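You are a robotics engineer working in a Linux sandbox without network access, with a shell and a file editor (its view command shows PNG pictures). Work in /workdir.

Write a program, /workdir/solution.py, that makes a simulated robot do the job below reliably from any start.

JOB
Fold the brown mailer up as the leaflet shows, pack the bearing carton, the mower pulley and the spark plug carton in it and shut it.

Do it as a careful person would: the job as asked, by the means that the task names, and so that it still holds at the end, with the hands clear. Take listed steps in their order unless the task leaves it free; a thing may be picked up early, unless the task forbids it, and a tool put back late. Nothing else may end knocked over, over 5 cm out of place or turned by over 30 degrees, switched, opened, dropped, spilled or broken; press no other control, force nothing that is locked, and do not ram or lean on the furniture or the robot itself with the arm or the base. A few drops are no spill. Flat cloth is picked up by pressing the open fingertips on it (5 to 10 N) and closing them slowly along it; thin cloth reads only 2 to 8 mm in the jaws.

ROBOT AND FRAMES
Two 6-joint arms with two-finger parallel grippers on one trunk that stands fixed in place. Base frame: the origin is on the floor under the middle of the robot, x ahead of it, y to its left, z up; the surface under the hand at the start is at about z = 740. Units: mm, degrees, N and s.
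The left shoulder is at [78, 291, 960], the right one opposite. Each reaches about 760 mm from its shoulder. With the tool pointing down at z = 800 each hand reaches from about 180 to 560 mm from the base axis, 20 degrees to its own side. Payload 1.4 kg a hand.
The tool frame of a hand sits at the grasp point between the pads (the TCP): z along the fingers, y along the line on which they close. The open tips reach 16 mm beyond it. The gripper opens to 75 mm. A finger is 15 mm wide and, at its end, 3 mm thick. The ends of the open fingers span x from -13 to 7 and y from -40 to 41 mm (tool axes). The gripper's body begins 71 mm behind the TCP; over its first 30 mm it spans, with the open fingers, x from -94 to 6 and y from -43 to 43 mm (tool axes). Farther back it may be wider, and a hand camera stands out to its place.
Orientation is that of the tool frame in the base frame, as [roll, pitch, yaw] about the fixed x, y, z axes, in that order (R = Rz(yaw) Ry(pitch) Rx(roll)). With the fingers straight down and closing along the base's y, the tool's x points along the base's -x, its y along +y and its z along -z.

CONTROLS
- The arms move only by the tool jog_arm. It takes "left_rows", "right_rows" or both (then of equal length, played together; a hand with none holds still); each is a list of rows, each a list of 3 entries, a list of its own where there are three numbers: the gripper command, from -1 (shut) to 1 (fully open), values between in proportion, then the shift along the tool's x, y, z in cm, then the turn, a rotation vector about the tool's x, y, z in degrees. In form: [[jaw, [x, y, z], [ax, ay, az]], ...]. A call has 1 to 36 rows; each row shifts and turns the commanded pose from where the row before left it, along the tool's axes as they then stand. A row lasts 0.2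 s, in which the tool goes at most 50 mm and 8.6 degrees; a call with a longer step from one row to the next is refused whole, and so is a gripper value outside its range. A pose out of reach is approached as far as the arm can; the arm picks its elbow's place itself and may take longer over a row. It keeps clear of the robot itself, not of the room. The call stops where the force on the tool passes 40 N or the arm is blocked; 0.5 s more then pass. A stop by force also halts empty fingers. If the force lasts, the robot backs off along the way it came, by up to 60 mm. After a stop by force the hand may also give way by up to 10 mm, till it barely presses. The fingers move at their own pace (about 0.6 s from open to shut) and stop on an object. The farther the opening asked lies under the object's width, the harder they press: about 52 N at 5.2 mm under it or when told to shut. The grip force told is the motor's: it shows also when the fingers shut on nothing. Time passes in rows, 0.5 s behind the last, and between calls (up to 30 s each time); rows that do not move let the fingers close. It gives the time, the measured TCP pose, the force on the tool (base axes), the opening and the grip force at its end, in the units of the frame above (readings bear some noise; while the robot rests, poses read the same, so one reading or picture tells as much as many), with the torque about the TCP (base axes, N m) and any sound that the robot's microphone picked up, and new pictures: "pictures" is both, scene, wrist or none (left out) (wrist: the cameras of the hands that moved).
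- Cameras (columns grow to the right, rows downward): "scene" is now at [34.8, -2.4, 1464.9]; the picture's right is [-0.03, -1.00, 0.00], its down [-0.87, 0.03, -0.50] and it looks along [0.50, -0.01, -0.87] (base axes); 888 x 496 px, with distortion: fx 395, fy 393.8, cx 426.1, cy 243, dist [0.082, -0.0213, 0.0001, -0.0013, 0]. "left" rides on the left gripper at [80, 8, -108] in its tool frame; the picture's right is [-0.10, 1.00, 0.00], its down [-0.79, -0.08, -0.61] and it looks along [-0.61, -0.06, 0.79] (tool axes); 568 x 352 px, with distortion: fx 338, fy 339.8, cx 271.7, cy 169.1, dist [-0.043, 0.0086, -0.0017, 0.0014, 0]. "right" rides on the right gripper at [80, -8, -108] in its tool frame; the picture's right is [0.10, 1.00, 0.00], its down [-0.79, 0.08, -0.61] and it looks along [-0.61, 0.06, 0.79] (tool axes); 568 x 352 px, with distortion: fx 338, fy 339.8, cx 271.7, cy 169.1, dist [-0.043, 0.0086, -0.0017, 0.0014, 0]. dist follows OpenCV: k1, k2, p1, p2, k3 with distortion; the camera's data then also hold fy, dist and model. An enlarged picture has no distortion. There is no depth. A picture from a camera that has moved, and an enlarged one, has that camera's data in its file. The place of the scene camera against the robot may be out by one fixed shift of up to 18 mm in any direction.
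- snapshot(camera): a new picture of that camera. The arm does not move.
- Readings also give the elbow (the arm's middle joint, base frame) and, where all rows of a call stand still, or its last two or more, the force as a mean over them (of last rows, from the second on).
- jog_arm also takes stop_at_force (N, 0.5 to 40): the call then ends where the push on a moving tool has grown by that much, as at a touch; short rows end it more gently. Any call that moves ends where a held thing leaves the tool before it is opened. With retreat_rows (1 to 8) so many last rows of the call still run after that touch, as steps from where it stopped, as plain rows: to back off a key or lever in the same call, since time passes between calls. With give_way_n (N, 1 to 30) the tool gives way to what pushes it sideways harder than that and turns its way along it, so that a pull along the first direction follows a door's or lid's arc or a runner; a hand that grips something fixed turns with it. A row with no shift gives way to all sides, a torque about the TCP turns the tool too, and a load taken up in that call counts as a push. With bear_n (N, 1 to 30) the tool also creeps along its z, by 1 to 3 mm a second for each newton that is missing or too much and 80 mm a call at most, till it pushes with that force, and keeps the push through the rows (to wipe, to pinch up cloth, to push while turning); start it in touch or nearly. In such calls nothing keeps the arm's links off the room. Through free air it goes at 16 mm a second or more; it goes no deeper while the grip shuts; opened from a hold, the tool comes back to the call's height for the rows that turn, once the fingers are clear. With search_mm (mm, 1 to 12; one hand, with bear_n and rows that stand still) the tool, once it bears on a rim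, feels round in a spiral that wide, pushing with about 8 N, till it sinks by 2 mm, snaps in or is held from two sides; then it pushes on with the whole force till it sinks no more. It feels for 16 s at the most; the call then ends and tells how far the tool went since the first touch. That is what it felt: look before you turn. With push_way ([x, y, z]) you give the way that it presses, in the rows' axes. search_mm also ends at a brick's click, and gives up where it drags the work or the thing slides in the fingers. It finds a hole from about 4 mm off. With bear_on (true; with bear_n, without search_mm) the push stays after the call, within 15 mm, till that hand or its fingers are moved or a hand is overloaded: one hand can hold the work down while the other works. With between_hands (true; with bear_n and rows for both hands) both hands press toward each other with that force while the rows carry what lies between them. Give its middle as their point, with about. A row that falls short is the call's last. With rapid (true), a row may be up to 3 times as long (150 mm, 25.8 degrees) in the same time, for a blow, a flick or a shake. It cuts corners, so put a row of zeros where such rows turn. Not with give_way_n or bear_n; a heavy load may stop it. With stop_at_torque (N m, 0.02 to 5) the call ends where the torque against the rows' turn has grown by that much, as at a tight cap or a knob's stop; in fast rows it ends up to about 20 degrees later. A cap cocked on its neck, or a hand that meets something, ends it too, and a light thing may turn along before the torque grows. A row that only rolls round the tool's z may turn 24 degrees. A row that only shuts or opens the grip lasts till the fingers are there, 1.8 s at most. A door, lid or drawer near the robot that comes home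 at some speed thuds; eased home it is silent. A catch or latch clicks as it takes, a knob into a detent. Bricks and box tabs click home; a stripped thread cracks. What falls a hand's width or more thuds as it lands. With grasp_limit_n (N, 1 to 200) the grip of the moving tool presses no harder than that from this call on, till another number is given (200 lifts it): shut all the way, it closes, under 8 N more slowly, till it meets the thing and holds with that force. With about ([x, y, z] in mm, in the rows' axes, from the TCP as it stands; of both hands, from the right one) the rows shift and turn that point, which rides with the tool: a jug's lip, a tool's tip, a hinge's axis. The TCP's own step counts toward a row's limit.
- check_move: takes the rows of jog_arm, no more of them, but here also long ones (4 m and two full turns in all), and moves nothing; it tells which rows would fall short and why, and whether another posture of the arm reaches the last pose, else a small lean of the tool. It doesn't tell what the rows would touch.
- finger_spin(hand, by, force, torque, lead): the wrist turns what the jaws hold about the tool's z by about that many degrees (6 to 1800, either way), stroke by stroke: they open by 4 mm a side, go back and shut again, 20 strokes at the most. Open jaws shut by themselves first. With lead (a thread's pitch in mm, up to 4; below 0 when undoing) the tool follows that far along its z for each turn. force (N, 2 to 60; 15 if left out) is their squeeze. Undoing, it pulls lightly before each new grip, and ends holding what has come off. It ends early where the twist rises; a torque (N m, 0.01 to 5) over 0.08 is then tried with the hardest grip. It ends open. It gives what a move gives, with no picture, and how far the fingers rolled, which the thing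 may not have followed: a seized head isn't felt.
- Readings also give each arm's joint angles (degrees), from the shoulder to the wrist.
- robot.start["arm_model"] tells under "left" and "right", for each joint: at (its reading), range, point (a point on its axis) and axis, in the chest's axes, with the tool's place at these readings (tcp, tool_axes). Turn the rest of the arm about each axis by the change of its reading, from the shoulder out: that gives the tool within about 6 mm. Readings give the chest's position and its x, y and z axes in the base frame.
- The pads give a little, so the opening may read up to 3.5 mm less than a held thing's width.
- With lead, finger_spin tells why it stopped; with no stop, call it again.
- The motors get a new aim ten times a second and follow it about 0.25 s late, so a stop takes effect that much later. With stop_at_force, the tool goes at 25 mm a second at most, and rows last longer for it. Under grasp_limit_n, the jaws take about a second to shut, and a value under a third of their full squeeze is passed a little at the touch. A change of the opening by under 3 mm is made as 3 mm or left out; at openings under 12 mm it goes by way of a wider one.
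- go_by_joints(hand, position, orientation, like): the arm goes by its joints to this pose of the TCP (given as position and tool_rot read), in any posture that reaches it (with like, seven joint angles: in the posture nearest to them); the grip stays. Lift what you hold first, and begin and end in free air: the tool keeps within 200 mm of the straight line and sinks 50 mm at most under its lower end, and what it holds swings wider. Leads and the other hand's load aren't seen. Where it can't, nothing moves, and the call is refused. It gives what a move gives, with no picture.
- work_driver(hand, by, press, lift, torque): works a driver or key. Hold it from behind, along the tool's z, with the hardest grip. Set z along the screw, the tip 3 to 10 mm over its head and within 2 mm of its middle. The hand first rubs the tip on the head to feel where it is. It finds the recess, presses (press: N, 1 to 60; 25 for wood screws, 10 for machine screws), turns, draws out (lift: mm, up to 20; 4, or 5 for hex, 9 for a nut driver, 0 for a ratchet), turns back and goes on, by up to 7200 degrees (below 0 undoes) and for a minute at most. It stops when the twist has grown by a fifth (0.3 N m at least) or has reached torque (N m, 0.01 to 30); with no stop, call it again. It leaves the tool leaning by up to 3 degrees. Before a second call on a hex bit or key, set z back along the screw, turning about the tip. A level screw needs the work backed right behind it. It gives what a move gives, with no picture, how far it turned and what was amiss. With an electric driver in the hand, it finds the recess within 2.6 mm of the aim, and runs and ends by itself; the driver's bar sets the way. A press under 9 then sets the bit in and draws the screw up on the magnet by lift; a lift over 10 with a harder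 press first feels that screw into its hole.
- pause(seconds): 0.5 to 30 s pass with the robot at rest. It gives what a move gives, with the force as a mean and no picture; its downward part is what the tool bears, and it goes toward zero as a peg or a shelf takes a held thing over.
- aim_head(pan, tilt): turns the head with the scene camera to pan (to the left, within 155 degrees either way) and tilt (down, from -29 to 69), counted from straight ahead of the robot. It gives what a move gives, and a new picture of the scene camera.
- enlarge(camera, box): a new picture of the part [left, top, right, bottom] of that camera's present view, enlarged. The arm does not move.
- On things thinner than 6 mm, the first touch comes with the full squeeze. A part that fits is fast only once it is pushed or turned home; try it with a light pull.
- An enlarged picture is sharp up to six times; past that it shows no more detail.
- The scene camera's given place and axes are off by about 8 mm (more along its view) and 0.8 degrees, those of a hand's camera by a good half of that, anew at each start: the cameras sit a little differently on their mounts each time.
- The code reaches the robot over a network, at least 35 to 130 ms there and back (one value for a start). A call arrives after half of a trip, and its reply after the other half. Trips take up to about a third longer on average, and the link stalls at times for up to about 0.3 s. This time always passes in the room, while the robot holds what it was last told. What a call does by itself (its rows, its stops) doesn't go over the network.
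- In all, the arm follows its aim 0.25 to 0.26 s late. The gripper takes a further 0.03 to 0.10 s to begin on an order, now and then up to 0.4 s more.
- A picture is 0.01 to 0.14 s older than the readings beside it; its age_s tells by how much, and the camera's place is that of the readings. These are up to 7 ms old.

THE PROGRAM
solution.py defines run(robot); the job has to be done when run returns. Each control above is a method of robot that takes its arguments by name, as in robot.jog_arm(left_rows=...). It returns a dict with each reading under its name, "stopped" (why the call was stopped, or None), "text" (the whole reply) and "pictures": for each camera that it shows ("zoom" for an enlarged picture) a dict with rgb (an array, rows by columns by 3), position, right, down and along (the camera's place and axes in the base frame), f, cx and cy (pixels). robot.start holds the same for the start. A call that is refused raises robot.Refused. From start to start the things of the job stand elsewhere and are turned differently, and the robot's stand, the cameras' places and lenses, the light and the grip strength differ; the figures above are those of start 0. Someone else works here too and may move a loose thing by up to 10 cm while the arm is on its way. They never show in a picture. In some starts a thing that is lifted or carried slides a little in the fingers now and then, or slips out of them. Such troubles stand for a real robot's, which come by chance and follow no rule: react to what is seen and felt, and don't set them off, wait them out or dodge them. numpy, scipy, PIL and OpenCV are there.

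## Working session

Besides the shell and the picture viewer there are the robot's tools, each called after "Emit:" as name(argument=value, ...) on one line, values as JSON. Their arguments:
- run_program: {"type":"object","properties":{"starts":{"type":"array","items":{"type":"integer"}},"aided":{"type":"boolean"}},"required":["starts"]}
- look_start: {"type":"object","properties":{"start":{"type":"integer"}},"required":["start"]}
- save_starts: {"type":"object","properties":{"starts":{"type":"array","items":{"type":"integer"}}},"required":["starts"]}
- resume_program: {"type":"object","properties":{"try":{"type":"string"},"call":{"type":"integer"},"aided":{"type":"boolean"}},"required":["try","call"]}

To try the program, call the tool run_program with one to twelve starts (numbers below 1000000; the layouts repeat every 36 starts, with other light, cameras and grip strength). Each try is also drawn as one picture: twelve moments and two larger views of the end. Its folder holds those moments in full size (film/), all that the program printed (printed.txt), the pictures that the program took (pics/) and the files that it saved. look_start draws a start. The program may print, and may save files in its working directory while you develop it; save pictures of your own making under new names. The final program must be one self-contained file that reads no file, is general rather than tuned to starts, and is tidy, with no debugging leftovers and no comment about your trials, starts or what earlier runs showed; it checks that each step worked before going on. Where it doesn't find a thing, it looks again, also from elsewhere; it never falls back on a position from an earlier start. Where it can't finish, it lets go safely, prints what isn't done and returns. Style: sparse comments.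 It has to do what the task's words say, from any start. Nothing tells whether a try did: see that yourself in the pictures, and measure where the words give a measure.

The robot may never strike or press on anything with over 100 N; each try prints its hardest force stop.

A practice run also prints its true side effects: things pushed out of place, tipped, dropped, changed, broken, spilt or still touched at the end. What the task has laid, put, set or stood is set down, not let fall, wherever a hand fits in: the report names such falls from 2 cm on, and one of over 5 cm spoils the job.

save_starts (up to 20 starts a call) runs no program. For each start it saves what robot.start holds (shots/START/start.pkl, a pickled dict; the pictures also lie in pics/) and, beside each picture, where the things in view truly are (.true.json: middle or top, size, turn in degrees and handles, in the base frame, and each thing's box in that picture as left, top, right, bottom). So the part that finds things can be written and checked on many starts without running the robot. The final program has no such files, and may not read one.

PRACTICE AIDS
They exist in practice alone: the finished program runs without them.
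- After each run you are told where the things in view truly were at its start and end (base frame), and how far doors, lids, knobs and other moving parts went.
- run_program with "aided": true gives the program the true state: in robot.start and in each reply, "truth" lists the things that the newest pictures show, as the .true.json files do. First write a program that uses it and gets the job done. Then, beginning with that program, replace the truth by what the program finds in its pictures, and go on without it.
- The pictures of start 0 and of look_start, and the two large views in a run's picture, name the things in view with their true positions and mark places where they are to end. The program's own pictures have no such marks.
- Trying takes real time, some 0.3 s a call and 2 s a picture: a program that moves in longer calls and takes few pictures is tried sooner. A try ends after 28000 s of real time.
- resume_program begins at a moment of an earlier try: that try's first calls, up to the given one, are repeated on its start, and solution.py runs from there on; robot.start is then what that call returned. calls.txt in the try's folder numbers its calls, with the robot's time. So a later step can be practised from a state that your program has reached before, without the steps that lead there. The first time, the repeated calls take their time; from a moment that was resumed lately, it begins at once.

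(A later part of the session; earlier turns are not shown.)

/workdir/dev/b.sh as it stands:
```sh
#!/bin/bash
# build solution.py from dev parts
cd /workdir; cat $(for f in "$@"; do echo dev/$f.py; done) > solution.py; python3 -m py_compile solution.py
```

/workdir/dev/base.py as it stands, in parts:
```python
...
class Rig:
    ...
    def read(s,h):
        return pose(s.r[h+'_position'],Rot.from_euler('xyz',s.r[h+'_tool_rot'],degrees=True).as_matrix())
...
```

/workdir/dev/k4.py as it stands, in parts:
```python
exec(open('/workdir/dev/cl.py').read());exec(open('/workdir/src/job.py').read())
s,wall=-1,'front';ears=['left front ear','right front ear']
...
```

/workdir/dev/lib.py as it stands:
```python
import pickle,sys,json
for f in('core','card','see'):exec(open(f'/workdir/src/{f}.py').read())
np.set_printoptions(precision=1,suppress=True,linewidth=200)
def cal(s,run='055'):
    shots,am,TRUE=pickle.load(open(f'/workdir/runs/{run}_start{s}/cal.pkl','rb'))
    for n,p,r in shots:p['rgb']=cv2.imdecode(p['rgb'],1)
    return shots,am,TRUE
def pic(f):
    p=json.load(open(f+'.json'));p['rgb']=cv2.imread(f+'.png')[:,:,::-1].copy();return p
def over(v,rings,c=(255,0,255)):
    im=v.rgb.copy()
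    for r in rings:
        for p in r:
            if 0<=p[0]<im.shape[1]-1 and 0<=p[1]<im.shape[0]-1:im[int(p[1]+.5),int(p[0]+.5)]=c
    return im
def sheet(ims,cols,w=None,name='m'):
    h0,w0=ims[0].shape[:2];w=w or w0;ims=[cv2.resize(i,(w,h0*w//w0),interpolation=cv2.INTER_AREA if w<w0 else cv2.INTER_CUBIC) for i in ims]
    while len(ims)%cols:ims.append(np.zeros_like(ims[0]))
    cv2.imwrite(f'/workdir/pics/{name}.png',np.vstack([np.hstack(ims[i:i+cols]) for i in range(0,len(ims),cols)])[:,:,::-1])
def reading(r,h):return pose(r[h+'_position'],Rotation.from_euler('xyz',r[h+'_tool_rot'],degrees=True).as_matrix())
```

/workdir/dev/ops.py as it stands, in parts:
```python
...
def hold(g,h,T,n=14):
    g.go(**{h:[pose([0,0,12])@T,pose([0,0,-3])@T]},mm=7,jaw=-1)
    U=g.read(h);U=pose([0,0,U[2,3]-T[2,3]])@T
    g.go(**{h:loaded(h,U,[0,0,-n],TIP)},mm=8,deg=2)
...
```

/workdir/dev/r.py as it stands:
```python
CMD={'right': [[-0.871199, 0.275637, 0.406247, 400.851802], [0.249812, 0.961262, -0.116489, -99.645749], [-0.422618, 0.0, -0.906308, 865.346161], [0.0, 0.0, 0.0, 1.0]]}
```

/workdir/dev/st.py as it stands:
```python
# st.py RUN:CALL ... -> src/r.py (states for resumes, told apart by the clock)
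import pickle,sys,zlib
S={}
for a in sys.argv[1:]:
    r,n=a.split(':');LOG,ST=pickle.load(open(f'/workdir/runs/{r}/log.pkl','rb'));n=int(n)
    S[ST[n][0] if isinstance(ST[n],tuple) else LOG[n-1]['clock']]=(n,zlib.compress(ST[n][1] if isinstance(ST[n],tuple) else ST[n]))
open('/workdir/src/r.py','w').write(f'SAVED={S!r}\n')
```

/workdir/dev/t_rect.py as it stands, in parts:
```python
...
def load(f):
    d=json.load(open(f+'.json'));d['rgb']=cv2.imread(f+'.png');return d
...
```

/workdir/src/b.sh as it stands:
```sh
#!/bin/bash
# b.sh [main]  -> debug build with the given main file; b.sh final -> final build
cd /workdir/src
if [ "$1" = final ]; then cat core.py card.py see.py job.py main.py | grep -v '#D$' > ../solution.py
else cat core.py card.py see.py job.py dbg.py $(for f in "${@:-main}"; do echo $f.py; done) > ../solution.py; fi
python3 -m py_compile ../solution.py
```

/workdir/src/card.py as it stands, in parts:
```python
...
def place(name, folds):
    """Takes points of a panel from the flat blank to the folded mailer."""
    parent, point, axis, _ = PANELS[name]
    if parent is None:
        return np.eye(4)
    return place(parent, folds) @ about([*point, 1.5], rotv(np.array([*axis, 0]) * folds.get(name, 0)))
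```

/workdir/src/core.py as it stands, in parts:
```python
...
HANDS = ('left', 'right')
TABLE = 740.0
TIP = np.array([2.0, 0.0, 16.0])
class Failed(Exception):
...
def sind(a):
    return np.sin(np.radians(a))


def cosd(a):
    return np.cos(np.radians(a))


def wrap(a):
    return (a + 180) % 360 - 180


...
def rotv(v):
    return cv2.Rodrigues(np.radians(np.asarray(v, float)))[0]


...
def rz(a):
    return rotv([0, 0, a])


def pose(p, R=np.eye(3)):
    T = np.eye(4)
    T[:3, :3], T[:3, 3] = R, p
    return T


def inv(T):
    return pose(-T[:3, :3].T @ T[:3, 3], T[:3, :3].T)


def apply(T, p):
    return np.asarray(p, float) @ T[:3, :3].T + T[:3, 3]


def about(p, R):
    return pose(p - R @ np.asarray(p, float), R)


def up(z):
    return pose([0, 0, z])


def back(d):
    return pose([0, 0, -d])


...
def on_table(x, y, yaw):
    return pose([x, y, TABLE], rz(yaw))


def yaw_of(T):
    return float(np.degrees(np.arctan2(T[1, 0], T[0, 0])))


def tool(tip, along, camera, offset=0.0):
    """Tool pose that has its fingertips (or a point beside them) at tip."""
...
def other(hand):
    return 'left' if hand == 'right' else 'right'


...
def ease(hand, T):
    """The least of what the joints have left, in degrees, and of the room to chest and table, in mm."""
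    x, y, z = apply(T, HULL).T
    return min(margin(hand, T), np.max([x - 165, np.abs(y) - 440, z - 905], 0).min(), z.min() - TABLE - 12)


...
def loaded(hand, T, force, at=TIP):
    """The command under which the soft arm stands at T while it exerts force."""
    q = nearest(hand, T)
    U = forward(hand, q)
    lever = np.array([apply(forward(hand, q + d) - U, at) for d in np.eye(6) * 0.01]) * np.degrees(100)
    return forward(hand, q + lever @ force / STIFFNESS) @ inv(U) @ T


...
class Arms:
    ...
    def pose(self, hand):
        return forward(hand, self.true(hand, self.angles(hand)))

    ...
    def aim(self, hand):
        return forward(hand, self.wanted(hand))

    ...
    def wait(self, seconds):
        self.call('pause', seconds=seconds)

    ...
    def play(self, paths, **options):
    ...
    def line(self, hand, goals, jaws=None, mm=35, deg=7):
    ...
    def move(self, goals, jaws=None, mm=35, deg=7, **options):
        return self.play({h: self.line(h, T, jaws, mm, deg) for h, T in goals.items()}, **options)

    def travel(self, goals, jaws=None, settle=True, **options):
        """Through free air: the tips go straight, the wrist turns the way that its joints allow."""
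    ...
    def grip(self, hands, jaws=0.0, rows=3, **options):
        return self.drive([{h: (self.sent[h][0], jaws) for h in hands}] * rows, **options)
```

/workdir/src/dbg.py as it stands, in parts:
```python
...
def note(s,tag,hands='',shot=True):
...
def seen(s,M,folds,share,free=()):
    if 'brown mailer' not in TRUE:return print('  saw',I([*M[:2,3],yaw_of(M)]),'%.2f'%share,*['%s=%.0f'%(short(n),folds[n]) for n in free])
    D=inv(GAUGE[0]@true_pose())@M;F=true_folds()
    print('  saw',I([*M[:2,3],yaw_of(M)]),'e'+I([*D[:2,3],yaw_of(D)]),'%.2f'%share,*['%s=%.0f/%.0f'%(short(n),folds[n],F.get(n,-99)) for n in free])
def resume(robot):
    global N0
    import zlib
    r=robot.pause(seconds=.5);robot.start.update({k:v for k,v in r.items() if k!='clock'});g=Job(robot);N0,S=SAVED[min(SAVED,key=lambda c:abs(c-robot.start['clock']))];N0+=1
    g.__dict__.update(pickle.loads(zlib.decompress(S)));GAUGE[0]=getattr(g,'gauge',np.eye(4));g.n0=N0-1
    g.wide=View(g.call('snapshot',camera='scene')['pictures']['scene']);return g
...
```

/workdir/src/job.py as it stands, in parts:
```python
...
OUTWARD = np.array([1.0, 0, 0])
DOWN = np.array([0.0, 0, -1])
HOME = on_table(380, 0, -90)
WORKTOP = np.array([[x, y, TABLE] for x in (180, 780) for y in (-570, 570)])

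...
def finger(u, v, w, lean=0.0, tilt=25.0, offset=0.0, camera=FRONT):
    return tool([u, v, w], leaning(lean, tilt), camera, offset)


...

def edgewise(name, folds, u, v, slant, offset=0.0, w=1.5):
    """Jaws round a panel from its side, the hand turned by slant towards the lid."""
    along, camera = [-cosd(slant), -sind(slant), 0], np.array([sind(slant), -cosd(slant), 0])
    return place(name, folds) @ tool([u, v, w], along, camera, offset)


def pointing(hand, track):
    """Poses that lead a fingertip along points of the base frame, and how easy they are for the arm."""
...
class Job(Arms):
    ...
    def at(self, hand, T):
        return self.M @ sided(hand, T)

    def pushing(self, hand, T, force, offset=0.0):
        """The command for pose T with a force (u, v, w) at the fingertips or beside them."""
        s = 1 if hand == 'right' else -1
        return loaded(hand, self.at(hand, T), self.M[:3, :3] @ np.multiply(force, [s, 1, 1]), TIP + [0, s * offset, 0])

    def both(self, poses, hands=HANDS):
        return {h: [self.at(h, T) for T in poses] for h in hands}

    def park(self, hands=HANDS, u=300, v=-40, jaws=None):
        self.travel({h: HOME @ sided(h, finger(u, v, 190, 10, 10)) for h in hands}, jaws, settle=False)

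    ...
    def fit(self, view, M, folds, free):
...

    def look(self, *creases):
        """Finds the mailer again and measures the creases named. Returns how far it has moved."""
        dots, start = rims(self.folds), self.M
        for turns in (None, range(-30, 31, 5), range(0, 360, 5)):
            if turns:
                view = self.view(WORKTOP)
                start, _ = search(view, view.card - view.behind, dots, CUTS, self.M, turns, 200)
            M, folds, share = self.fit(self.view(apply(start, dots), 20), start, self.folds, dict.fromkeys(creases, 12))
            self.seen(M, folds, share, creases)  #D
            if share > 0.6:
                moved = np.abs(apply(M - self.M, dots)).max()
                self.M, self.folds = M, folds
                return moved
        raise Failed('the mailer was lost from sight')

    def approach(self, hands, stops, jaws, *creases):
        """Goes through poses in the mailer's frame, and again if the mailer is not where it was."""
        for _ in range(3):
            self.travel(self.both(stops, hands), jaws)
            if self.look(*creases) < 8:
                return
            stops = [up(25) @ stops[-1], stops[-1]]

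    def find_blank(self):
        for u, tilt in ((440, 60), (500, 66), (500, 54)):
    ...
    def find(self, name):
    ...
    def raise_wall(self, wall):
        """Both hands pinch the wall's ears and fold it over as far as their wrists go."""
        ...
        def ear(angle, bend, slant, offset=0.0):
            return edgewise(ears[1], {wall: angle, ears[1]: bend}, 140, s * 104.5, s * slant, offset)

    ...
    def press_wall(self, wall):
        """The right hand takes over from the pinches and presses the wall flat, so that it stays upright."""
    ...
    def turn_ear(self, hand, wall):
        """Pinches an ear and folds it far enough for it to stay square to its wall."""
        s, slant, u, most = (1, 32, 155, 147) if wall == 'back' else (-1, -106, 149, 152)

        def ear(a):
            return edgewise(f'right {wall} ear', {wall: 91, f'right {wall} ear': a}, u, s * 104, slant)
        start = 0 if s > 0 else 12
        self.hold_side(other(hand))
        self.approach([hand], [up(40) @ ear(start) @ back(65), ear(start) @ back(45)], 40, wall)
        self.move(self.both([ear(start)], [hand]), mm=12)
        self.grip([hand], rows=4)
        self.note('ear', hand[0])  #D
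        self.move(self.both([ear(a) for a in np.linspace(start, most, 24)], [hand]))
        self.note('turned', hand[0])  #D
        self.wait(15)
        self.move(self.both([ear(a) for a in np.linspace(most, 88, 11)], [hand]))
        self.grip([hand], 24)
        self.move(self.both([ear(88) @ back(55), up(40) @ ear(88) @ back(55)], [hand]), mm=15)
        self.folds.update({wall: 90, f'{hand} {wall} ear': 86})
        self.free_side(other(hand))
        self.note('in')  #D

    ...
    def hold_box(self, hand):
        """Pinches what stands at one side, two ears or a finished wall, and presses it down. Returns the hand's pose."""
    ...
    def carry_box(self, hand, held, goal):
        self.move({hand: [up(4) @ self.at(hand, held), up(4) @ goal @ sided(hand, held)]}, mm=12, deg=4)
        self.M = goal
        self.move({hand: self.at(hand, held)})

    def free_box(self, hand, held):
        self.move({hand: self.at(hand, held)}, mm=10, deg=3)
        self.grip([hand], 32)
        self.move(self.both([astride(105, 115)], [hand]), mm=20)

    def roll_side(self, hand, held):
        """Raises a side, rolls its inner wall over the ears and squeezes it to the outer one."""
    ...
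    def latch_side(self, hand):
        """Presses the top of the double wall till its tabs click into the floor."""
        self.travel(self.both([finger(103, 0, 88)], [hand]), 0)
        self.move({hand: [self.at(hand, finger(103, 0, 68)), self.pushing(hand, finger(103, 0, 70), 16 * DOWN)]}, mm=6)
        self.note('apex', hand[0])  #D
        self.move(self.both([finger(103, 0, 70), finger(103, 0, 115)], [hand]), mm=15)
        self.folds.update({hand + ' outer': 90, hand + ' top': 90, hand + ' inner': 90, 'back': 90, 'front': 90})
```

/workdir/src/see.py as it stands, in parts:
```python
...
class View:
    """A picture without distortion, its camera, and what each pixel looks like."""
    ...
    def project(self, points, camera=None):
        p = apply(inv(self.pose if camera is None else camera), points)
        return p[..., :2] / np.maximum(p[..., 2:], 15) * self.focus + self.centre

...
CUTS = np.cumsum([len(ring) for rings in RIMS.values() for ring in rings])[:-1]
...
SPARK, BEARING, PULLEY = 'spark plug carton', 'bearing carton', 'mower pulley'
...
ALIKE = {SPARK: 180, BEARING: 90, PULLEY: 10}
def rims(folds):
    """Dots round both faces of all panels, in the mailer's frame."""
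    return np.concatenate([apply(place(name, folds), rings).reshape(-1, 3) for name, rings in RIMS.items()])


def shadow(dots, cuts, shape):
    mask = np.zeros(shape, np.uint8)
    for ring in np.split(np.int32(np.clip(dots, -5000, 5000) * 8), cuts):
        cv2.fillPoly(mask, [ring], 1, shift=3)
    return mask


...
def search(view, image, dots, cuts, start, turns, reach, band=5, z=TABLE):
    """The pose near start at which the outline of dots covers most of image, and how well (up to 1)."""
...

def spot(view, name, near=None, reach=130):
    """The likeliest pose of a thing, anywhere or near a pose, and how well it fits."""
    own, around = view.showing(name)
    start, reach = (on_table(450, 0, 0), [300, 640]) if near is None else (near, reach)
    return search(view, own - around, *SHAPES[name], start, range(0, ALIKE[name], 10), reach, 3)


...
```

Emit:
resume_program(try="061_start7", call=142, aided=true)

```text
start 7: the program ran to its end; ended at 295 s after 58 calls; force stops 0; side effects: none; picture: runs/062_start7/film.png
truly, at the start (base frame, mm): brown mailer middle [367.0, -46.0, 741.0], turned -90.0 degrees; bearing carton middle [418.0, 270.0, 748.0], turned 34.0 degrees; brown mailer inside top [371.0, -46.0, 743.0], turned -90.0 degrees; mower pulley middle [452.0, -342.0, 748.0], turned -23.0 degrees; spark plug carton middle [492.0, 403.0, 749.0], turned -170.0 degrees; brown mailer left inner wall middle [368.0, 169.0, 741.0], turned to 0.0 degrees (shut 90.0, open 0.0); brown mailer right front ear middle [268.0, -180.0, 741.0], turned to -0.0 degrees (shut 90.0, open 0.0); brown mailer right outer wall middle [367.0, -188.0, 741.0], turned to 0.0 degrees (shut 90.0, open 0.0); brown mailer front wall middle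 [268.0, -45.0, 741.0], turned to 0.0 degrees (shut 90.0, open 0.0); brown mailer left wall top middle [368.0, 133.0, 741.0], turned to 0.0 degrees (shut 90.0, open 0.0); brown mailer right wall top middle [366.0, -225.0, 741.0], turned to 0.0 degrees (shut 90.0, open 0.0); brown mailer left outer wall middle [368.0, 96.0, 741.0], turned to 0.0 degrees (shut 90.0, open 0.0); brown mailer left front ear middle [269.0, 90.0, 741.0], turned to -0.0 degrees (shut 90.0, open 0.0); brown mailer right inner wall middle [366.0, -261.0, 741.0], turned to 0.0 degrees (shut 90.0, open 0.0); brown mailer right back ear middle [465.0, -181.0, 741.0], turned to 0.0 degrees (shut 90.0, open 0.0); brown mailer back wall middle [467.0, -46.0, 741.0], turned to -0.0 degrees (shut 90.0, open 0.0)
truly, at the end (base frame, mm): brown mailer middle [456.0, 10.0, 742.0], turned -89.0 degrees; bearing carton middle [374.0, 471.0, 748.0], turned 66.0 degrees; brown mailer inside top [460.0, 10.0, 743.0], turned -89.0 degrees; mower pulley middle [463.0, -457.0, 748.0], turned -39.0 degrees; spark plug carton middle [498.0, 475.0, 749.0], turned -163.0 degrees; brown mailer left front ear middle [355.0, 136.0, 761.0], turned to 39.5 degrees (shut 90.0, open 0.0); brown mailer right front ear middle [360.0, -119.0, 761.0], turned to 41.7 degrees (shut 90.0, open 0.0); brown mailer right wall top middle [459.0, -169.0, 742.0], turned to -0.0 degrees (shut 90.0, open 0.0); brown mailer left wall top middle [453.0, 189.0, 742.0], turned to -0.0 degrees (shut 90.0, open 0.0); brown mailer right outer wall middle [459.0, -132.0, 742.0], turned to 0.2 degrees (shut 90.0, open 0.0); brown mailer left outer wall middle [454.0, 152.0, 742.0], turned to 0.1 degrees (shut 90.0, open 0.0); brown mailer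 right inner wall middle [460.0, -205.0, 742.0], turned to 0.0 degrees (shut 90.0, open 0.0); brown mailer left inner wall middle [452.0, 225.0, 742.0], turned to 0.0 degrees (shut 90.0, open 0.0); brown mailer right back ear middle [499.0, -96.0, 778.0], turned to 86.2 degrees (shut 90.0, open 0.0); brown mailer left back ear middle [495.0, 117.0, 778.0], turned to 87.9 degrees (shut 90.0, open 0.0); brown mailer front wall middle [356.0, 8.0, 742.0], turned to -0.0 degrees (shut 90.0, open 0.0)
truly, parts that move: brown mailer left inner wall turns from 90 (shut) to 0 (open) degrees: 0 at the start, 0 to 1.9 on the way, 0 at the end; brown mailer right front ear turns from 90 (shut) to 0 (open) degrees: -0 at the start, -0 to 87 on the way, 41.7 at the end; brown mailer right outer wall turns from 90 (shut) to 0 (open) degrees: 0 at the start, -1.2 to 1 on the way, 0.2 at the end; brown mailer front wall turns from 90 (shut) to 0 (open) degrees: 0 at the start, 0 to 0.9 on the way, -0 at the end; brown mailer left wall top turns from 90 (shut) to 0 (open) degrees: 0 at the start, -0.1 to 1.1 on the way, -0 at the end; brown mailer right wall top turns from 90 (shut) to 0 (open) degrees: 0 at the start, -0.1 to 0.4 on the way, -0 at the end; brown mailer left outer wall turns from 90 (shut) to 0 (open) degrees: 0 at the start, -3.9 to 0.4 on the way, 0.1 at the end; brown mailer left front ear turns from 90 (shut) to 0 (open) degrees: -0 at the start, -0 to 81.5 on the way, 39.5 at the end
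  saw 443,0,-90 e0,-1,0 0.89 back=81/-99
ear #153 200s (0,3,1,-1/0) L[-154,68,44 e1,2,5 w2] back=91 rbe=-4
turned #155 206s (0,6,1,-2/0) L[-60,45,45 e3,6,6 w2] lbe=148
in #161 229s (0,10,0,-2/0) back=86 lbe=88
  saw 453,1,-92 e0,-1,0 0.89 back=87/86
  saw 453,1,-92 e0,-1,0 0.90 back=87/86
ear #172 245s (0,2,1,0/0) R[158,67,40 e3,1,1 w2] back=90 rbe=0
turned #174 250s (-1,5,2,1/1) R[60,39,41 e-3,1,2 w2] lo=-4 rbe=145
in #180 274s (1,9,0,1/0) back=86 lo=0 rbe=86
  saw 461,0,-91 e-1,-1,0 0.84 back=86/86
ears #182 274s (1,1,0,0/0)
  saw 461,-1,-91 e0,-1,0 0.85
buckled #188 285s (0,5,0,0/0) L[-121,-87,11 e-68,-11,-4 w75] R[122,-88,12 e70,-13,-5 w75] lfe=18 rfe=18
lifted #190 288s (1,5,3,0/2) L[-71,-89,45 e-8,0,-6 w75] R[72,-89,49 e8,-1,-2 w75] back=84 lfe=82 rfe=87
  saw 457,1,-91 e-1,0,0 0.58 lfe=34/40 rfe=34/42
  saw 457,0,-91 e-1,0,0 0.58 lfe=36/40 rfe=34/42
  saw 457,1,-91 e-1,0,0 0.59 lfe=36/40 rfe=34/42
FAILED the mailer was lost from sight
end #200 294s (0,-3,1,0/0) lfe=40 rfe=42
```

```bash
cd /workdir; ls runs/062_start7/pics | grep zoom.png | tr '\n' ' '; cat > dev/ov2.py <<'EOF'
# ov2.py RUN pic call [name=angle..]: overlay of the believed model
exec(open('/workdir/dev/lib.py').read())
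LOG,ST=pickle.load(open(f'/workdir/runs/{sys.argv[1]}/log.pkl','rb'));ims=[]
for a in sys.argv[2:]:
    p,n=a.split(':');S=pickle.loads(ST[int(n)][1]);v=View(pic(f'/workdir/runs/{sys.argv[1]}/pics/{p}_zoom'));v.pose=v.pose@S['fix'];print(S['folds'])
    ims+=[over(v,[v.project(apply(S['M'],rims(S['folds'])))]),np.uint8(np.dstack([v.card,v.behind,0*v.card])*255)]
sheet(ims,2,750)
EOF
python3 dev/ov2.py 062_start7 $(ls runs/062_start7/pics | grep zoom.png | tail -3 | head -1 | cut -c1-3):200
```

```text
177_zoom.png 195_zoom.png 199_zoom.png 212_zoom.png 217_zoom.png 226_zoom.png 227_zoom.png 228_zoom.png 229_zoom.png 230_zoom.png {'left back ear': 86, 'right back ear': 86, 'back': np.float64(86.06328250711897), 'left front ear': 15, 'right front ear': 15}
```

View /workdir/pics/m.png

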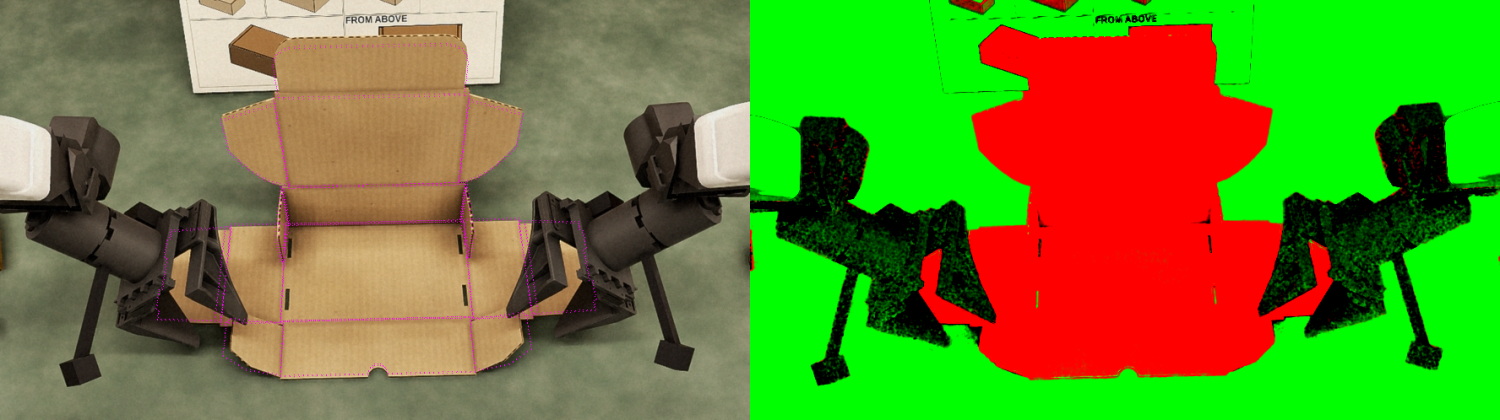

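```bash
cd /workdir; python3 - <<'EOF'
s=open('src/job.py').read()
a=s.index("    def look(self");b=s.index("    def approach(")
s=s[:a]+'''    def look(self, *creases):
        """Finds the mailer again and measures the creases named. Returns how far it has moved."""
        loose = [n for n in ('back', 'lid', 'tuck', 'left wing', 'right wing') if 'back' in self.folds]
        free = {**dict.fromkeys(loose, 4), **dict.fromkeys(creases, 12)}
        dots, start, tries = rims(self.folds), self.M, []
        for turns in (None, range(-30, 31, 5), range(0, 360, 5)):
            if turns:
                view = self.view(WORKTOP)
                start, _ = search(view, view.card - view.behind, dots, CUTS, self.M, turns, 200)
            view = self.view(apply(start, dots), 20)
            tries.append(self.fit(view, start, self.folds, free))
            if tries[-1][2] < 0.65:
                tries.append(self.fit(view, tries[-1][0], unfold(view, *tries[-1][:2], free), free))
            M, folds, share = max(tries, key=lambda fit: fit[2])
            self.seen(M, folds, share, creases)  #D
            if share > 0.65:
                break
        if share < 0.35:
            raise Failed('the mailer was lost from sight')
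        moved = np.abs(apply(M - self.M, dots)).max()
        self.M, self.folds = M, folds
        return moved

'''+s[b:]
s+='''
    # ------------------------------------------------------------ packing

    def pick(self, name):
        """Takes a thing from the table. Returns the hand that holds it."""
        T = self.find(name)
        hand = HANDS[int(T[1, 3] < 0)]

        def grasp(turn, z):
            way = rz(yaw_of(T) + turn)[:, 0]
            return tool([*T[:2, 3], TABLE + z], way * sind(GRASP_TILT[name]) + DOWN * cosd(GRASP_TILT[name]), -way)
        turn = max(range(0, 360, ALIKE[name]), key=lambda a: min(25, *(ease(hand, grasp(a, z)) for z in (5, 70)))
                   - abs(wrap(yaw_of(T) + a)) / 10)
        self.travel({hand: [grasp(turn, 130), grasp(turn, 45)]}, min(75, WIDTH[name] + 30))
        self.move({hand: grasp(turn, 5)}, mm=8)
        self.grip([hand], rows=6, grasp_limit_n=12)
        self.note('got', hand[0])  #D
        self.move({hand: grasp(turn, 30)}, mm=12)
        return hand

    def put(self, name, hand):
        """Sets the spark plug carton in the middle and slides the others up to it from their sides."""
        def over(u, w, v=4):
            return finger(u, v - 7, w, 0, 27) if name == SPARK else finger(u, v, w, 15, 9, camera=OUTWARD)
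        first, last = (0, 0) if name == SPARK else (64, 46)
        self.travel(self.both([over(260, 45, -25), over(190, 110, -25), over(first, 110, -25), over(first, 95)], [hand]))
        self.note('over', hand[0])  #D
        self.move(self.both([over(first, 25)], [hand]), mm=15)
        self.move(self.both([over(first, 8), over(last, 7)], [hand]), mm=6)
        self.grip([hand], WIDTH[name] + 8)
        self.move(self.both([over(last, 90), over(last, 110, -25)], [hand]), mm=20, grasp_limit_n=200)
        self.park([hand])

    # ------------------------------------------------------------ the lid

    def pinch(self, poses, jaws, reach):
        self.approach(list(poses), [up(30) @ T @ back(reach + 20) for T in list(poses.values())[:1]]
                      + [T @ back(reach) for T in list(poses.values())[:1]], jaws)
        self.move({h: self.at(h, T) for h, T in poses.items()}, mm=12)
        self.grip(poses, rows=4)

    def leave(self, hands, jaws, reach):
        self.grip(hands, jaws)
        self.move({h: self.aim(h) @ back(reach) for h in hands}, mm=15)

    def fold_flap(self):
        """The left hand holds the lid while the right one creases the flap, lightly, so that it will grip the front wall."""
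        self.look('lid')
        wall = self.folds['back']

        def lid(a):
            return edgewise('lid', {'back': wall, 'lid': a}, 84, 178, 14)

        def flap(a):
            return edgewise('tuck', {**self.folds, 'tuck': a}, 40, 283, 42, flip=True)
        self.pinch({'left': lid(self.folds['lid'])}, 30, 80)
        self.note('lid', 'l')  #D
        self.move({'left': self.pushing('left', lid(-8), 3 * DOWN)}, deg=3)
        self.folds['lid'] = -8
        self.look('lid', 'tuck')
        self.pinch({'right': flap(self.folds['tuck'])}, 44, 62)
        self.note('flap', 'lr')  #D
        self.move(self.both([flap(a) for a in np.linspace(6, 104, 13)], ['right']))
        self.note('turned', 'lr')  #D
        self.wait(5)
        self.move(self.both([flap(a) for a in np.linspace(96, 54, 6)], ['right']))
        self.leave(['right'], 30, 70)
        self.park(['right'])
        self.move(self.both([lid(2)], ['left']), deg=3)
        self.leave(['left'], 30, 85)
        self.folds.update(lid=0, tuck=53)

    def crease_wings(self):
        self.look('lid', 'tuck')

        def wing(a):
            return edgewise('right wing', {**self.folds, 'right wing': a}, 122, 195, 14)
        self.pinch(dict.fromkeys(HANDS, wing(0)), 40, 45)
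        self.note('wings', 'lr')  #D
        self.move(self.both([wing(a) for a in np.linspace(6, 98, 13)]))
        self.note('turned', 'lr')  #D
        self.wait(10)
        self.move(self.both([wing(a) for a in np.linspace(90, 54, 6)]))
        self.leave(HANDS, 26, 50)
        self.folds.update({h + ' wing': 53 for h in HANDS})

    def forking(self, hand, a, push=0.0, lid=None, down=0.0, clear=0.0):
        """Command and opening for one finger on a wing at angle a and the other behind the lid."""
        front = 3 + 35 * sind(a)
        jaws = np.interp(a, [120, 145], [58, front + 2])
        folds = self.folds if lid is None else {**self.folds, 'lid': lid}
        T = edgewise('lid', folds, 97 + 35 * cosd(a), 200, 14, w=front - jaws / 2) @ back(clear)
        return self.pushing(hand, T, [-push, 0, -down]), jaws

    def squeeze_wings(self):
        """Folds both wings flat against the lid, so that they stay square to it; the left hand keeps its hold."""
        self.look('lid', 'left wing', 'right wing')
        start = min(self.folds[h + ' wing'] for h in HANDS)
        angles = [*np.linspace(start, 120, 12), *np.linspace(124, 175, 12)]
        self.travel({h: self.forking(h, start, clear=40)[0] for h in HANDS}, 58)
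        self.note('beside', 'lr')  #D
        self.play({h: self.line(h, self.forking(h, start, 2)[0], None, 8)
                   + [self.forking(h, a, np.interp(a, [start, 95, 135, 170], [2, 7.5, 7.5, 0])) for a in angles]
                   for h in HANDS})
        self.grip(HANDS)
        self.note('squeezed', 'lr')  #D
        self.move({h: [self.forking(h, 175, 0, a, 2.5)[0] for a in np.linspace(self.folds['lid'], 36, 8)] for h in HANDS})
        self.folds.update({'lid': 36, 'left wing': 175, 'right wing': 102})
        self.wait(6)
        self.play({'right': [self.forking('right', a) for a in np.linspace(170, 90, 10)]})
        self.move({'right': [self.forking('right', 90, clear=45)[0], up(60) @ self.forking('right', 90, clear=60)[0]]}, mm=15)
        self.note('free', 'l')  #D

    def tuck_in(self):
        """The left hand lowers the lid while a finger of the right one bends the flap in behind the front wall."""
        self.look('lid', 'tuck')
        folds, held, hinge = dict(self.folds), self.pose('left'), apply(self.M @ place('back', self.folds), [0, 133.2, 1.5])

        def step(lid, a, force, clear=0.0):
            flap = self.M @ place('tuck', {**folds, 'lid': lid, 'tuck': a})
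            point, push = apply(flap, [10, 303, 0]), flap[:3, 2] * force
            T = tool(point, self.M[:3, :3] @ [-0.3, 0.42, -0.9], self.M[:3, 0], 37.5) @ back(clear)
            U = about(hinge, rotv(self.M[:3, 0] * (lid - folds['lid']))) @ held
            return {'right': (loaded('right', T, push, TIP + [0, 37.5, 0]), 75),
                    'left': (loaded('left', U, 3 * DOWN - push * [1, 1, 0.8], apply(inv(U), point)), 0)}

        def go(steps):
            self.play({h: [s[h] for s in steps] for h in HANDS})
        start = folds['tuck']
        self.move({'left': [step(a, start, 0)['left'][0] for a in np.linspace(folds['lid'], 52, 6)]})
        self.travel({'right': [up(50) @ step(54, start, 0, 45)['right'][0], step(54, start, 0, 25)['right'][0]]}, 75)
        self.note('ridge', 'lr')  #D
        go([step(54, start, 0, d) for d in (16, 8, 0)]
           + [step(54, a, np.interp(a, [start, 95], [1, 9])) for a in np.linspace(start, 110, 15)])
        self.note('bent', 'lr')  #D
        go([step(a, 110, 9) for a in np.linspace(54, 69, 10)])
        self.note('lowered', 'lr')  #D
        go([step(69, 110, f) for f in (7, 5, 3, 1, 0)] + [step(69, 85, 0), step(69, 85, 0, 50)])
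        self.folds.update(lid=69, tuck=100)
        self.note('in', 'lr')  #D

    def press_lid(self):
        def pressing(a, force, clear=0.0):
            T = finger(*apply(place('lid', {**self.folds, 'lid': a}), [20, 241, 0]), 15, 5) @ back(clear)
            return self.pushing('right', T, force * DOWN)
        self.look('lid')
        start = self.folds['lid']
        self.travel({'right': [pressing(start, 0, 40), pressing(start, 0, 20)]}, 0)
        self.move({'right': pressing(start, 2)}, mm=7)
        self.note('on', 'lr')  #D
        self.grip(['left'], 14)
        self.move({'left': self.pose('left') @ back(70)}, mm=12)
        self.note('out', 'r')  #D
        self.move({'right': [pressing(a, 5) for a in np.linspace(start, 88, 8)] + [pressing(90, f) for f in (6, 9, 12, 15)]})
        self.note('pressed', 'r')  #D
        self.move({'right': [pressing(90, 0), pressing(90, 0, 70)]}, mm=10)
        self.move({'left': up(60) @ self.aim('left')})
        self.park()
        self.folds.update({'lid': 90, 'tuck': 90, 'left wing': 90, 'right wing': 90})
'''
s=s.replace('''def edgewise(name, folds, u, v, slant, offset=0.0, w=1.5):''','''def edgewise(name, folds, u, v, slant, offset=0.0, w=1.5, flip=False):''')
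s=s.replace("tool([u, v, w], along, camera, offset)\n\n\ndef pointing","tool([u, v, w], along, -camera if flip else camera, offset)\n\n\ndef pointing")
s=s.replace("WORKTOP = ","WIDTH = {SPARK: 30, BEARING: 54, PULLEY: 54}\nGRASP_TILT = {SPARK: 27, BEARING: 15, PULLEY: 15}\nWORKTOP = ",1)
s=s.replace("40, 283, 42, flip=True)","40, 283, 42)").replace(", flip=False):","):").replace("-camera if flip else camera","camera")
open('src/job.py','w').write(s)
s=open('src/see.py').read()
s=s.replace('''def spot(''','''def unfold(view, M, folds, creases):
    """Tries each crease through its range for the outline that covers most card and least else."""
    image = cv2.blur(view.card - view.behind, (3, 3))[1::3, 1::3]

    def cover(angles):
        return (image * shadow(view.project(apply(M, rims(angles))) / 3, CUTS, image.shape)).sum()
    for name in creases:
        options = [{**folds, name: a} for a in range(-20, 150, 8)]
        best = max(options, key=cover)
        folds = best if cover(best) > 1.01 * cover(folds) else folds
    return folds


def spot(''')
open('src/see.py','w').write(s)
EOF
cat > src/m3.py <<'EOF'
def run(robot):
    g=resume(robot)
    try:
        g.raise_wall('front');g.press_wall('front');g.look('back');g.note('front')
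        for h in HANDS:g.turn_ear(h,'front')
        g.park();g.look('back');g.note('walls')
    except Failed as e:print('FAILED',e);g.note('end')
EOF
python3 dev/st.py 062_start7:182; src/b.sh r m3
python3 - <<'EOF'
exec(open('/workdir/dev/lib.py').read())
f=48;print(tool([0,0,0.],[-sind(f),-cosd(f),0],np.array([cosd(f),-sind(f),0]))[:3,:3].round(2).tolist());f=42;print(tool([0,0,0.],[-cosd(f),-sind(f),0],np.array([sind(f),-cosd(f),0]))[:3,:3].round(2).tolist())
EOF
```

```text
[[0.67, 0.0, -0.74], [-0.74, 0.0, -0.67], [0.0, 1.0, 0.0]]
[[0.67, 0.0, -0.74], [-0.74, 0.0, -0.67], [0.0, 1.0, 0.0]]
```

Emit:
resume_program(try="062_start7", call=182, aided=true)

```text
start 7: the program ran to its end; ended at 456 s after 92 calls; force stops 0; side effects: none; picture: runs/063_start7/film.png
truly, at the start (base frame, mm): brown mailer middle [367.0, -46.0, 741.0], turned -90.0 degrees; bearing carton middle [418.0, 270.0, 748.0], turned 34.0 degrees; brown mailer inside top [371.0, -46.0, 743.0], turned -90.0 degrees; mower pulley middle [452.0, -342.0, 748.0], turned -23.0 degrees; spark plug carton middle [492.0, 403.0, 749.0], turned -170.0 degrees; brown mailer left inner wall middle [368.0, 169.0, 741.0], turned to 0.0 degrees (shut 90.0, open 0.0); brown mailer right front ear middle [268.0, -180.0, 741.0], turned to -0.0 degrees (shut 90.0, open 0.0); brown mailer right outer wall middle [367.0, -188.0, 741.0], turned to 0.0 degrees (shut 90.0, open 0.0); brown mailer front wall middle [268.0, -45.0, 741.0], turned to 0.0 degrees (shut 90.0, open 0.0); brown mailer left wall top middle [368.0, 133.0, 741.0], turned to 0.0 degrees (shut 90.0, open 0.0); brown mailer right wall top middle [366.0, -225.0, 741.0], turned to 0.0 degrees (shut 90.0,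 open 0.0); brown mailer left outer wall middle [368.0, 96.0, 741.0], turned to 0.0 degrees (shut 90.0, open 0.0); brown mailer left front ear middle [269.0, 90.0, 741.0], turned to -0.0 degrees (shut 90.0, open 0.0); brown mailer right inner wall middle [366.0, -261.0, 741.0], turned to 0.0 degrees (shut 90.0, open 0.0); brown mailer right back ear middle [465.0, -181.0, 741.0], turned to 0.0 degrees (shut 90.0, open 0.0); brown mailer back wall middle [467.0, -46.0, 741.0], turned to -0.0 degrees (shut 90.0, open 0.0)
truly, at the end (base frame, mm): brown mailer middle [454.0, 8.0, 741.0], turned -89.0 degrees; bearing carton middle [374.0, 471.0, 748.0], turned 66.0 degrees; brown mailer inside top [458.0, 8.0, 743.0], turned -89.0 degrees; mower pulley middle [463.0, -457.0, 748.0], turned -39.0 degrees; brown mailer right inner wall middle [459.0, -207.0, 742.0], turned to 0.1 degrees (shut 90.0, open 0.0); brown mailer left inner wall middle [449.0, 223.0, 742.0], turned to 0.1 degrees (shut 90.0, open 0.0); brown mailer right wall top middle [458.0, -171.0, 742.0], turned to -0.0 degrees (shut 90.0, open 0.0); brown mailer left wall top middle [450.0, 187.0, 742.0], turned to -0.1 degrees (shut 90.0, open 0.0); brown mailer right front ear middle [421.0, -99.0, 773.0], turned to 88.6 degrees (shut 90.0, open 0.0); brown mailer left front ear middle [416.0, 113.0, 773.0], turned to 88.5 degrees (shut 90.0, open 0.0); brown mailer right outer wall middle [457.0, -134.0, 742.0], turned to 0.2 degrees (shut 90.0, open 0.0); brown mailer right lid wing middle [549.0, -112.0, 872.0], turned to 0.4 degrees (shut 90.0, open 0.0); brown mailer left outer wall middle [451.0, 150.0, 742.0], turned to 0.0 degrees (shut 90.0, open 0.0); brown mailer left lid wing middle [544.0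, 132.0, 872.0], turned to 0.0 degrees (shut 90.0, open 0.0); brown mailer right back ear middle [500.0, -98.0, 779.0], turned to 86.0 degrees (shut 90.0, open 0.0); brown mailer left back ear middle [495.0, 115.0, 779.0], turned to 87.7 degrees (shut 90.0, open 0.0)
truly, parts that move: brown mailer left inner wall turns from 90 (shut) to 0 (open) degrees: 0 at the start, 0 to 1.9 on the way, 0.1 at the end; brown mailer right front ear turns from 90 (shut) to 0 (open) degrees: -0 at the start, -51 to 150.7 on the way, 88.6 at the end; brown mailer right outer wall turns from 90 (shut) to 0 (open) degrees: 0 at the start, -2.1 to 1.1 on the way, 0.2 at the end; brown mailer front wall turns from 90 (shut) to 0 (open) degrees: 0 at the start, 0 to 154.8 on the way, 91.3 at the end; brown mailer left wall top turns from 90 (shut) to 0 (open) degrees: 0 at the start, -0.1 to 1.1 on the way, -0.1 at the end; brown mailer right wall top turns from 90 (shut) to 0 (open) degrees: 0 at the start, -0.1 to 0.7 on the way, -0 at the end; brown mailer left outer wall turns from 90 (shut) to 0 (open) degrees: 0 at the start, -3.9 to 0.9 on the way, 0 at the end; brown mailer left front ear turns from 90 (shut) to 0 (open) degrees: -0 at the start, -50.6 to 150.8 on the way, 88.5 at the end
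  saw 461,-1,-91 e0,-1,0 0.84
buckled #190 286s (0,5,0,0/0) L[-120,-87,12 e-67,-11,-4 w75] R[123,-87,12 e71,-13,-4 w75] back=84 lbe=88 lfe=19 rbe=86 rfe=18
lifted #192 289s (5,5,2,0/1) L[-69,-87,49 e-6,2,-2 w75] R[73,-90,48 e9,-2,-4 w75] lfe=81 rfe=90
  saw 458,-5,-91 e1,-1,0 0.86 lfe=34/39 rfe=40/45
set #198 295s (-1,1,0,0/0) L[-166,-102,50 e0,0,1 w75] R[158,-102,48 e1,-1,-1 w75] lfe=39 rfe=45
pinch #201 301s (0,2,1,0/0) L[-131,-105,25 e1,-1,1 w2] R[131,-106,25 e-1,-2,1 w2] rfe=40
regrip #209 313s (-1,4,2,1/1) L[-132,-78,44 e0,2,0 w2] R[132,-79,46 e0,1,3 w2] front=39
over #213 320s (2,7,4,-1/3) L[-139,-39,36 e1,4,4 w2] R[139,-39,40 e0,4,7 w2] front=133 lfe=-12 rfe=-10
  saw 448,-3,-91 e0,0,0 0.72 front=134/133
one hand #221 337s (0,0,4,0/3) L[-141,-50,36 e1,4,4 w2] R[47,-51,45 e0,-1,-2 w0] back=80 rfe=-0
on wall #223 340s (-2,1,3,1/1) L[-142,-49,34 e0,4,1 w2] R[50,-39,31 e-20,14,24 w0] front=137 rfe=-3
let go #226 343s (-2,4,0,1/0) R[51,-41,28 e-19,13,21 w0] lfe=-6
flat #231 358s (-2,4,0,1/0) R[51,-34,16 e-28,29,48 w0] front=155 lfe=-51 rfe=-51
up #234 364s (-2,4,1,1/0) front=91 lfe=-14 rfe=-11
  saw 452,-4,-90 e0,0,0 0.86 back=81/79
front #238 368s (0,0,0,0/0)
  saw 452,-4,-90 e1,-1,0 0.78 front=98/91
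ear #247 383s (-1,0,1,0/0) L[-151,-57,40 e-3,-1,1 w2] lfe=12
turned #249 388s (-1,3,1,-1/1) L[-68,-43,40 e-1,2,1 w2] lfe=151
in #255 412s (-2,3,0,-1/0) lfe=88
  saw 454,-2,-91 e0,-1,1 0.78 front=90/90
ear #263 425s (0,1,1,-1/0) R[147,-57,37 e-1,0,-2 w2] rfe=12
turned #265 430s (0,2,1,-1/0) R[66,-45,36 e0,1,-2 w2] rfe=151
in #271 454s (0,2,0,-1/0) rfe=89
  saw 454,-3,-91 e0,-1,1 0.86 back=81/79
walls #274 456s (0,1,0,-1/0)
```

```bash
cd /workdir; python3 - <<'EOF'
s=open('src/job.py').read()
s=s.replace("start = 0 if s > 0 else 12","start, jaws = (0, 40) if s > 0 else (8, 60)").replace("ear(start) @ back(45)], 40, wall)","ear(start) @ back(45)], jaws, 'back')")
open('src/job.py','w').write(s)
EOF
cat > src/m3.py <<'EOF'
def run(robot):
    g=resume(robot)
    try:
        for h in('right','left'):
            o=other(h);held=g.hold_box(o);g.carry_box(o,held,on_table(400,0,-90));g.note('carried',o[0])
            g.roll_side(h,held);g.latch_side(h);g.park([h]);g.free_box(o,held);g.look();g.note('side')
    except Failed as e:print('FAILED',e);g.note('end')
EOF
python3 dev/st.py 063_start7:274; src/b.sh r m3
```

```text
(no output)
```

Emit:
resume_program(try="063_start7", call=274, aided=true)

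```text
start 7: the program ran to its end; ended at 607 s after 116 calls; force stops 0; side effects: none; picture: runs/064_start7/film.png
truly, at the start (base frame, mm): brown mailer middle [367.0, -46.0, 741.0], turned -90.0 degrees; bearing carton middle [418.0, 270.0, 748.0], turned 34.0 degrees; brown mailer inside top [371.0, -46.0, 743.0], turned -90.0 degrees; mower pulley middle [452.0, -342.0, 748.0], turned -23.0 degrees; spark plug carton middle [492.0, 403.0, 749.0], turned -170.0 degrees; brown mailer left inner wall middle [368.0, 169.0, 741.0], turned to 0.0 degrees (shut 90.0, open 0.0); brown mailer right front ear middle [268.0, -180.0, 741.0], turned to -0.0 degrees (shut 90.0, open 0.0); brown mailer right outer wall middle [367.0, -188.0, 741.0], turned to 0.0 degrees (shut 90.0, open 0.0); brown mailer front wall middle [268.0, -45.0, 741.0], turned to 0.0 degrees (shut 90.0, open 0.0); brown mailer left wall top middle [368.0, 133.0, 741.0], turned to 0.0 degrees (shut 90.0, open 0.0); brown mailer right wall top middle [366.0, -225.0, 741.0], turned to 0.0 degrees (shut 90.0, open 0.0); brown mailer left outer wall middle [368.0, 96.0, 741.0], turned to 0.0 degrees (shut 90.0, open 0.0); brown mailer left front ear middle [269.0, 90.0, 741.0], turned to -0.0 degrees (shut 90.0, open 0.0); brown mailer right inner wall middle [366.0, -261.0, 741.0], turned to 0.0 degrees (shut 90.0, open 0.0); brown mailer right back ear middle [465.0, -181.0, 741.0], turned to 0.0 degrees (shut 90.0, open 0.0); brown mailer back wall middle [467.0, -46.0, 741.0], turned to -0.0 degrees (shut 90.0, open 0.0)
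truly, at the end (base frame, mm): brown mailer middle [394.0, 158.0, 741.0], turned -88.0 degrees; bearing carton middle [374.0, 471.0, 748.0], turned 66.0 degrees; brown mailer inside top [398.0, 158.0, 743.0], turned -88.0 degrees; spark plug carton middle [498.0, 475.0, 749.0], turned -163.0 degrees; brown mailer right inner wall middle [400.0, -21.0, 790.0], turned to 66.9 degrees (shut 90.0, open 0.0); brown mailer right lid wing middle [485.0, 39.0, 873.0], turned to 0.4 degrees (shut 90.0, open 0.0); brown mailer right wall top middle [400.0, -19.0, 756.0], turned to 13.7 degrees (shut 90.0, open 0.0); brown mailer right back ear middle [442.0, 44.0, 778.0], turned to 69.9 degrees (shut 90.0, open 0.0); brown mailer right front ear middle [361.0, 52.0, 774.0], turned to 89.2 degrees (shut 90.0, open 0.0); brown mailer right outer wall middle [399.0, 17.0, 748.0], turned to 11.2 degrees (shut 90.0, open 0.0); brown mailer left lid wing middle [477.0, 283.0, 873.0], turned to 0.0 degrees (shut 90.0, open 0.0); brown mailer left front ear middle [354.0, 262.0, 774.0], turned to 90.2 degrees (shut 90.0, open 0.0); brown mailer lid middle [481.0, 161.0, 872.0], turned to 0.1 degrees (shut 90.0, open 0.0); brown mailer left back ear middle [433.0, 265.0, 778.0], turned to 87.6 degrees (shut 90.0, open 0.0); brown mailer front wall middle [328.0, 156.0, 775.0], turned to 89.9 degrees (shut 90.0, open 0.0); brown mailer back wall middle [466.0, 160.0, 775.0], turned to 81.1 degrees (shut 90.0, open 0.0)
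truly, parts that move: brown mailer left inner wall turns from 90 (shut) to 0 (open) degrees: 0 at the start, 0 to 0.1 on the way, 0.1 at the end; brown mailer right front ear turns from 90 (shut) to 0 (open) degrees: -0 at the start, -51 to 150.7 on the way, 89.2 at the end; brown mailer right outer wall turns from 90 (shut) to 0 (open) degrees: 0 at the start, -2.1 to 90.4 on the way, 11.2 at the end; brown mailer front wall turns from 90 (shut) to 0 (open) degrees: 0 at the start, 0 to 154.8 on the way, 89.9 at the end; brown mailer left wall top turns from 90 (shut) to 0 (open) degrees: 0 at the start, -0.1 to 0 on the way, -0 at the end; brown mailer right wall top turns from 90 (shut) to 0 (open) degrees: 0 at the start, -0.1 to 64.5 on the way, 13.7 at the end; brown mailer left outer wall turns from 90 (shut) to 0 (open) degrees: 0 at the start, 0 to 7.5 on the way, 0 at the end; brown mailer left front ear turns from 90 (shut) to 0 (open) degrees: -0 at the start, -50.6 to 150.8 on the way, 90.2 at the end
283 465s (0,1,0,-1/0) L[-106,2,22 e0,-1,-1 w2] back=79 front=91 lbe=88 lfe=88 rbe=86 rfe=89
down #285 469s (0,1,0,-1/0) L[-107,1,20 e19,45,41 w2]
carried #288 472s (2,7,1,0/0) L[-104,8,22 e1,5,3 w2]
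  saw 407,-1,-90 e1,-1,1 0.91
  saw 406,-1,-90 e1,-1,1 0.91
under #296 481s (-1,2,15,-1/7) L[-107,4,22 e1,2,3 w2] R[228,0,8 e0,0,-3 w0] lo=8
press #298 486s (1,3,0,-1/0) L[-114,3,20 e51,78,48 w2] R[228,0,8 e0,0,-3 w0] lo=1 ri=3 ro=7 rt=3
90 #300 491s (1,3,0,-1/0) R[126,-2,94 e2,1,1 w68] rbe=88 ri=6 ro=85 rt=7
top #302 494s (1,3,0,-1/0) R[91,-6,74 e-1,8,13 w69] rbe=92 ri=13 ro=90 rt=36
roll #304 497s (1,3,0,-1/0) R[82,-6,57 e12,15,3 w57] rbe=97 ri=30 rt=64
 >> stopped in row 10 (right hand): the held thing left the tool
roll #307 502s (0,5,0,0/0) R[83,-5,44 e28,4,3 w44] rbe=93 ri=80 rt=50
 >> stopped in row 6 (right hand): the held thing left the tool
roll #310 506s (-1,6,0,0/0) R[83,-3,21 e9,18,18 w42] rfe=93 ri=100 rt=47
roll #312 508s (-1,6,0,0/0) R[101,-2,19 e-10,8,8 w11] back=82 lbe=86 lfe=85 rbe=90 rfe=90 ri=123 rt=54
shut #314 510s (-1,6,0,0/0) R[103,-2,19 e-8,8,7 w8]
open #317 513s (-1,6,0,0/0) R[100,-4,89 e-5,-4,-6 w34] rbe=86 ri=70 ro=58 rt=33
apex #322 520s (-1,6,0,0/0) R[103,-2,71 e-27,51,43 w0] ri=81 ro=48 rt=36
  saw 411,0,-89 e0,0,0 0.76
side #329 530s (0,0,0,0/0) lfe=88 ri=68 rt=32
  saw 411,1,-89 e-1,0,0 0.81
astride #337 539s (-72,1,1,0/0) R[107,5,24 e2,2,1 w2] rbe=70 ri=62 ro=3 rt=26
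down #339 542s (-73,0,1,0/0) R[107,1,17 e-20,43,33 w2] ri=79 ro=-0 rt=12
carried #342 545s (-75,5,1,-1/0) R[104,8,20 e-1,5,3 w2] ri=67 rt=24
  saw 403,3,-90 e72,-2,0 0.31
  saw 404,75,-90 e0,-1,0 0.79
  saw 404,76,-90 e0,-1,0 0.79
under #355 560s (-72,-1,0,0/0) L[-226,-12,10 e2,-11,-1 w0] R[111,3,21 e3,0,3 w2] ri=58
press #357 565s (-74,-3,1,0/0) L[-226,-12,10 e2,-12,-1 w0] R[110,-2,13 e-66,68,52 w2] ri=92 rt=0
90 #359 570s (-74,-3,1,0/0) L[-120,-18,91 e4,-14,-1 w68]
top #361 573s (-74,-3,1,0/0) L[-85,-21,79 e5,-9,15 w67] lfe=91
roll #363 576s (-74,-3,1,0/0) L[-63,-43,46 e6,-19,-8 w57]
roll #365 578s (-74,-3,1,0/0) L[-49,-30,27 e9,-18,-12 w45]
roll #367 581s (-73,-3,1,0/0) L[-59,-40,6 e14,-15,2 w42]
roll #369 584s (-73,-3,1,0/0) L[-94,-28,5 e15,-17,-8 w10]
shut #371 585s (-73,-3,1,0/0) L[-98,-28,4 e12,-17,-8 w0]
open #374 588s (-73,-3,1,0/0) L[-94,-13,79 e11,-13,-16 w34]
apex #379 595s (-73,-3,1,0/0) L[-124,-59,36 e-2,-2,4 w0]
  saw 400,77,-90 e73,-1,0 0.45
  saw 400,149,-90 e1,-1,0 0.64
  saw 400,149,-90 e1,-1,0 0.64
side #390 605s (-1,1,0,0/0) ri=67 ro=11 rt=14
```

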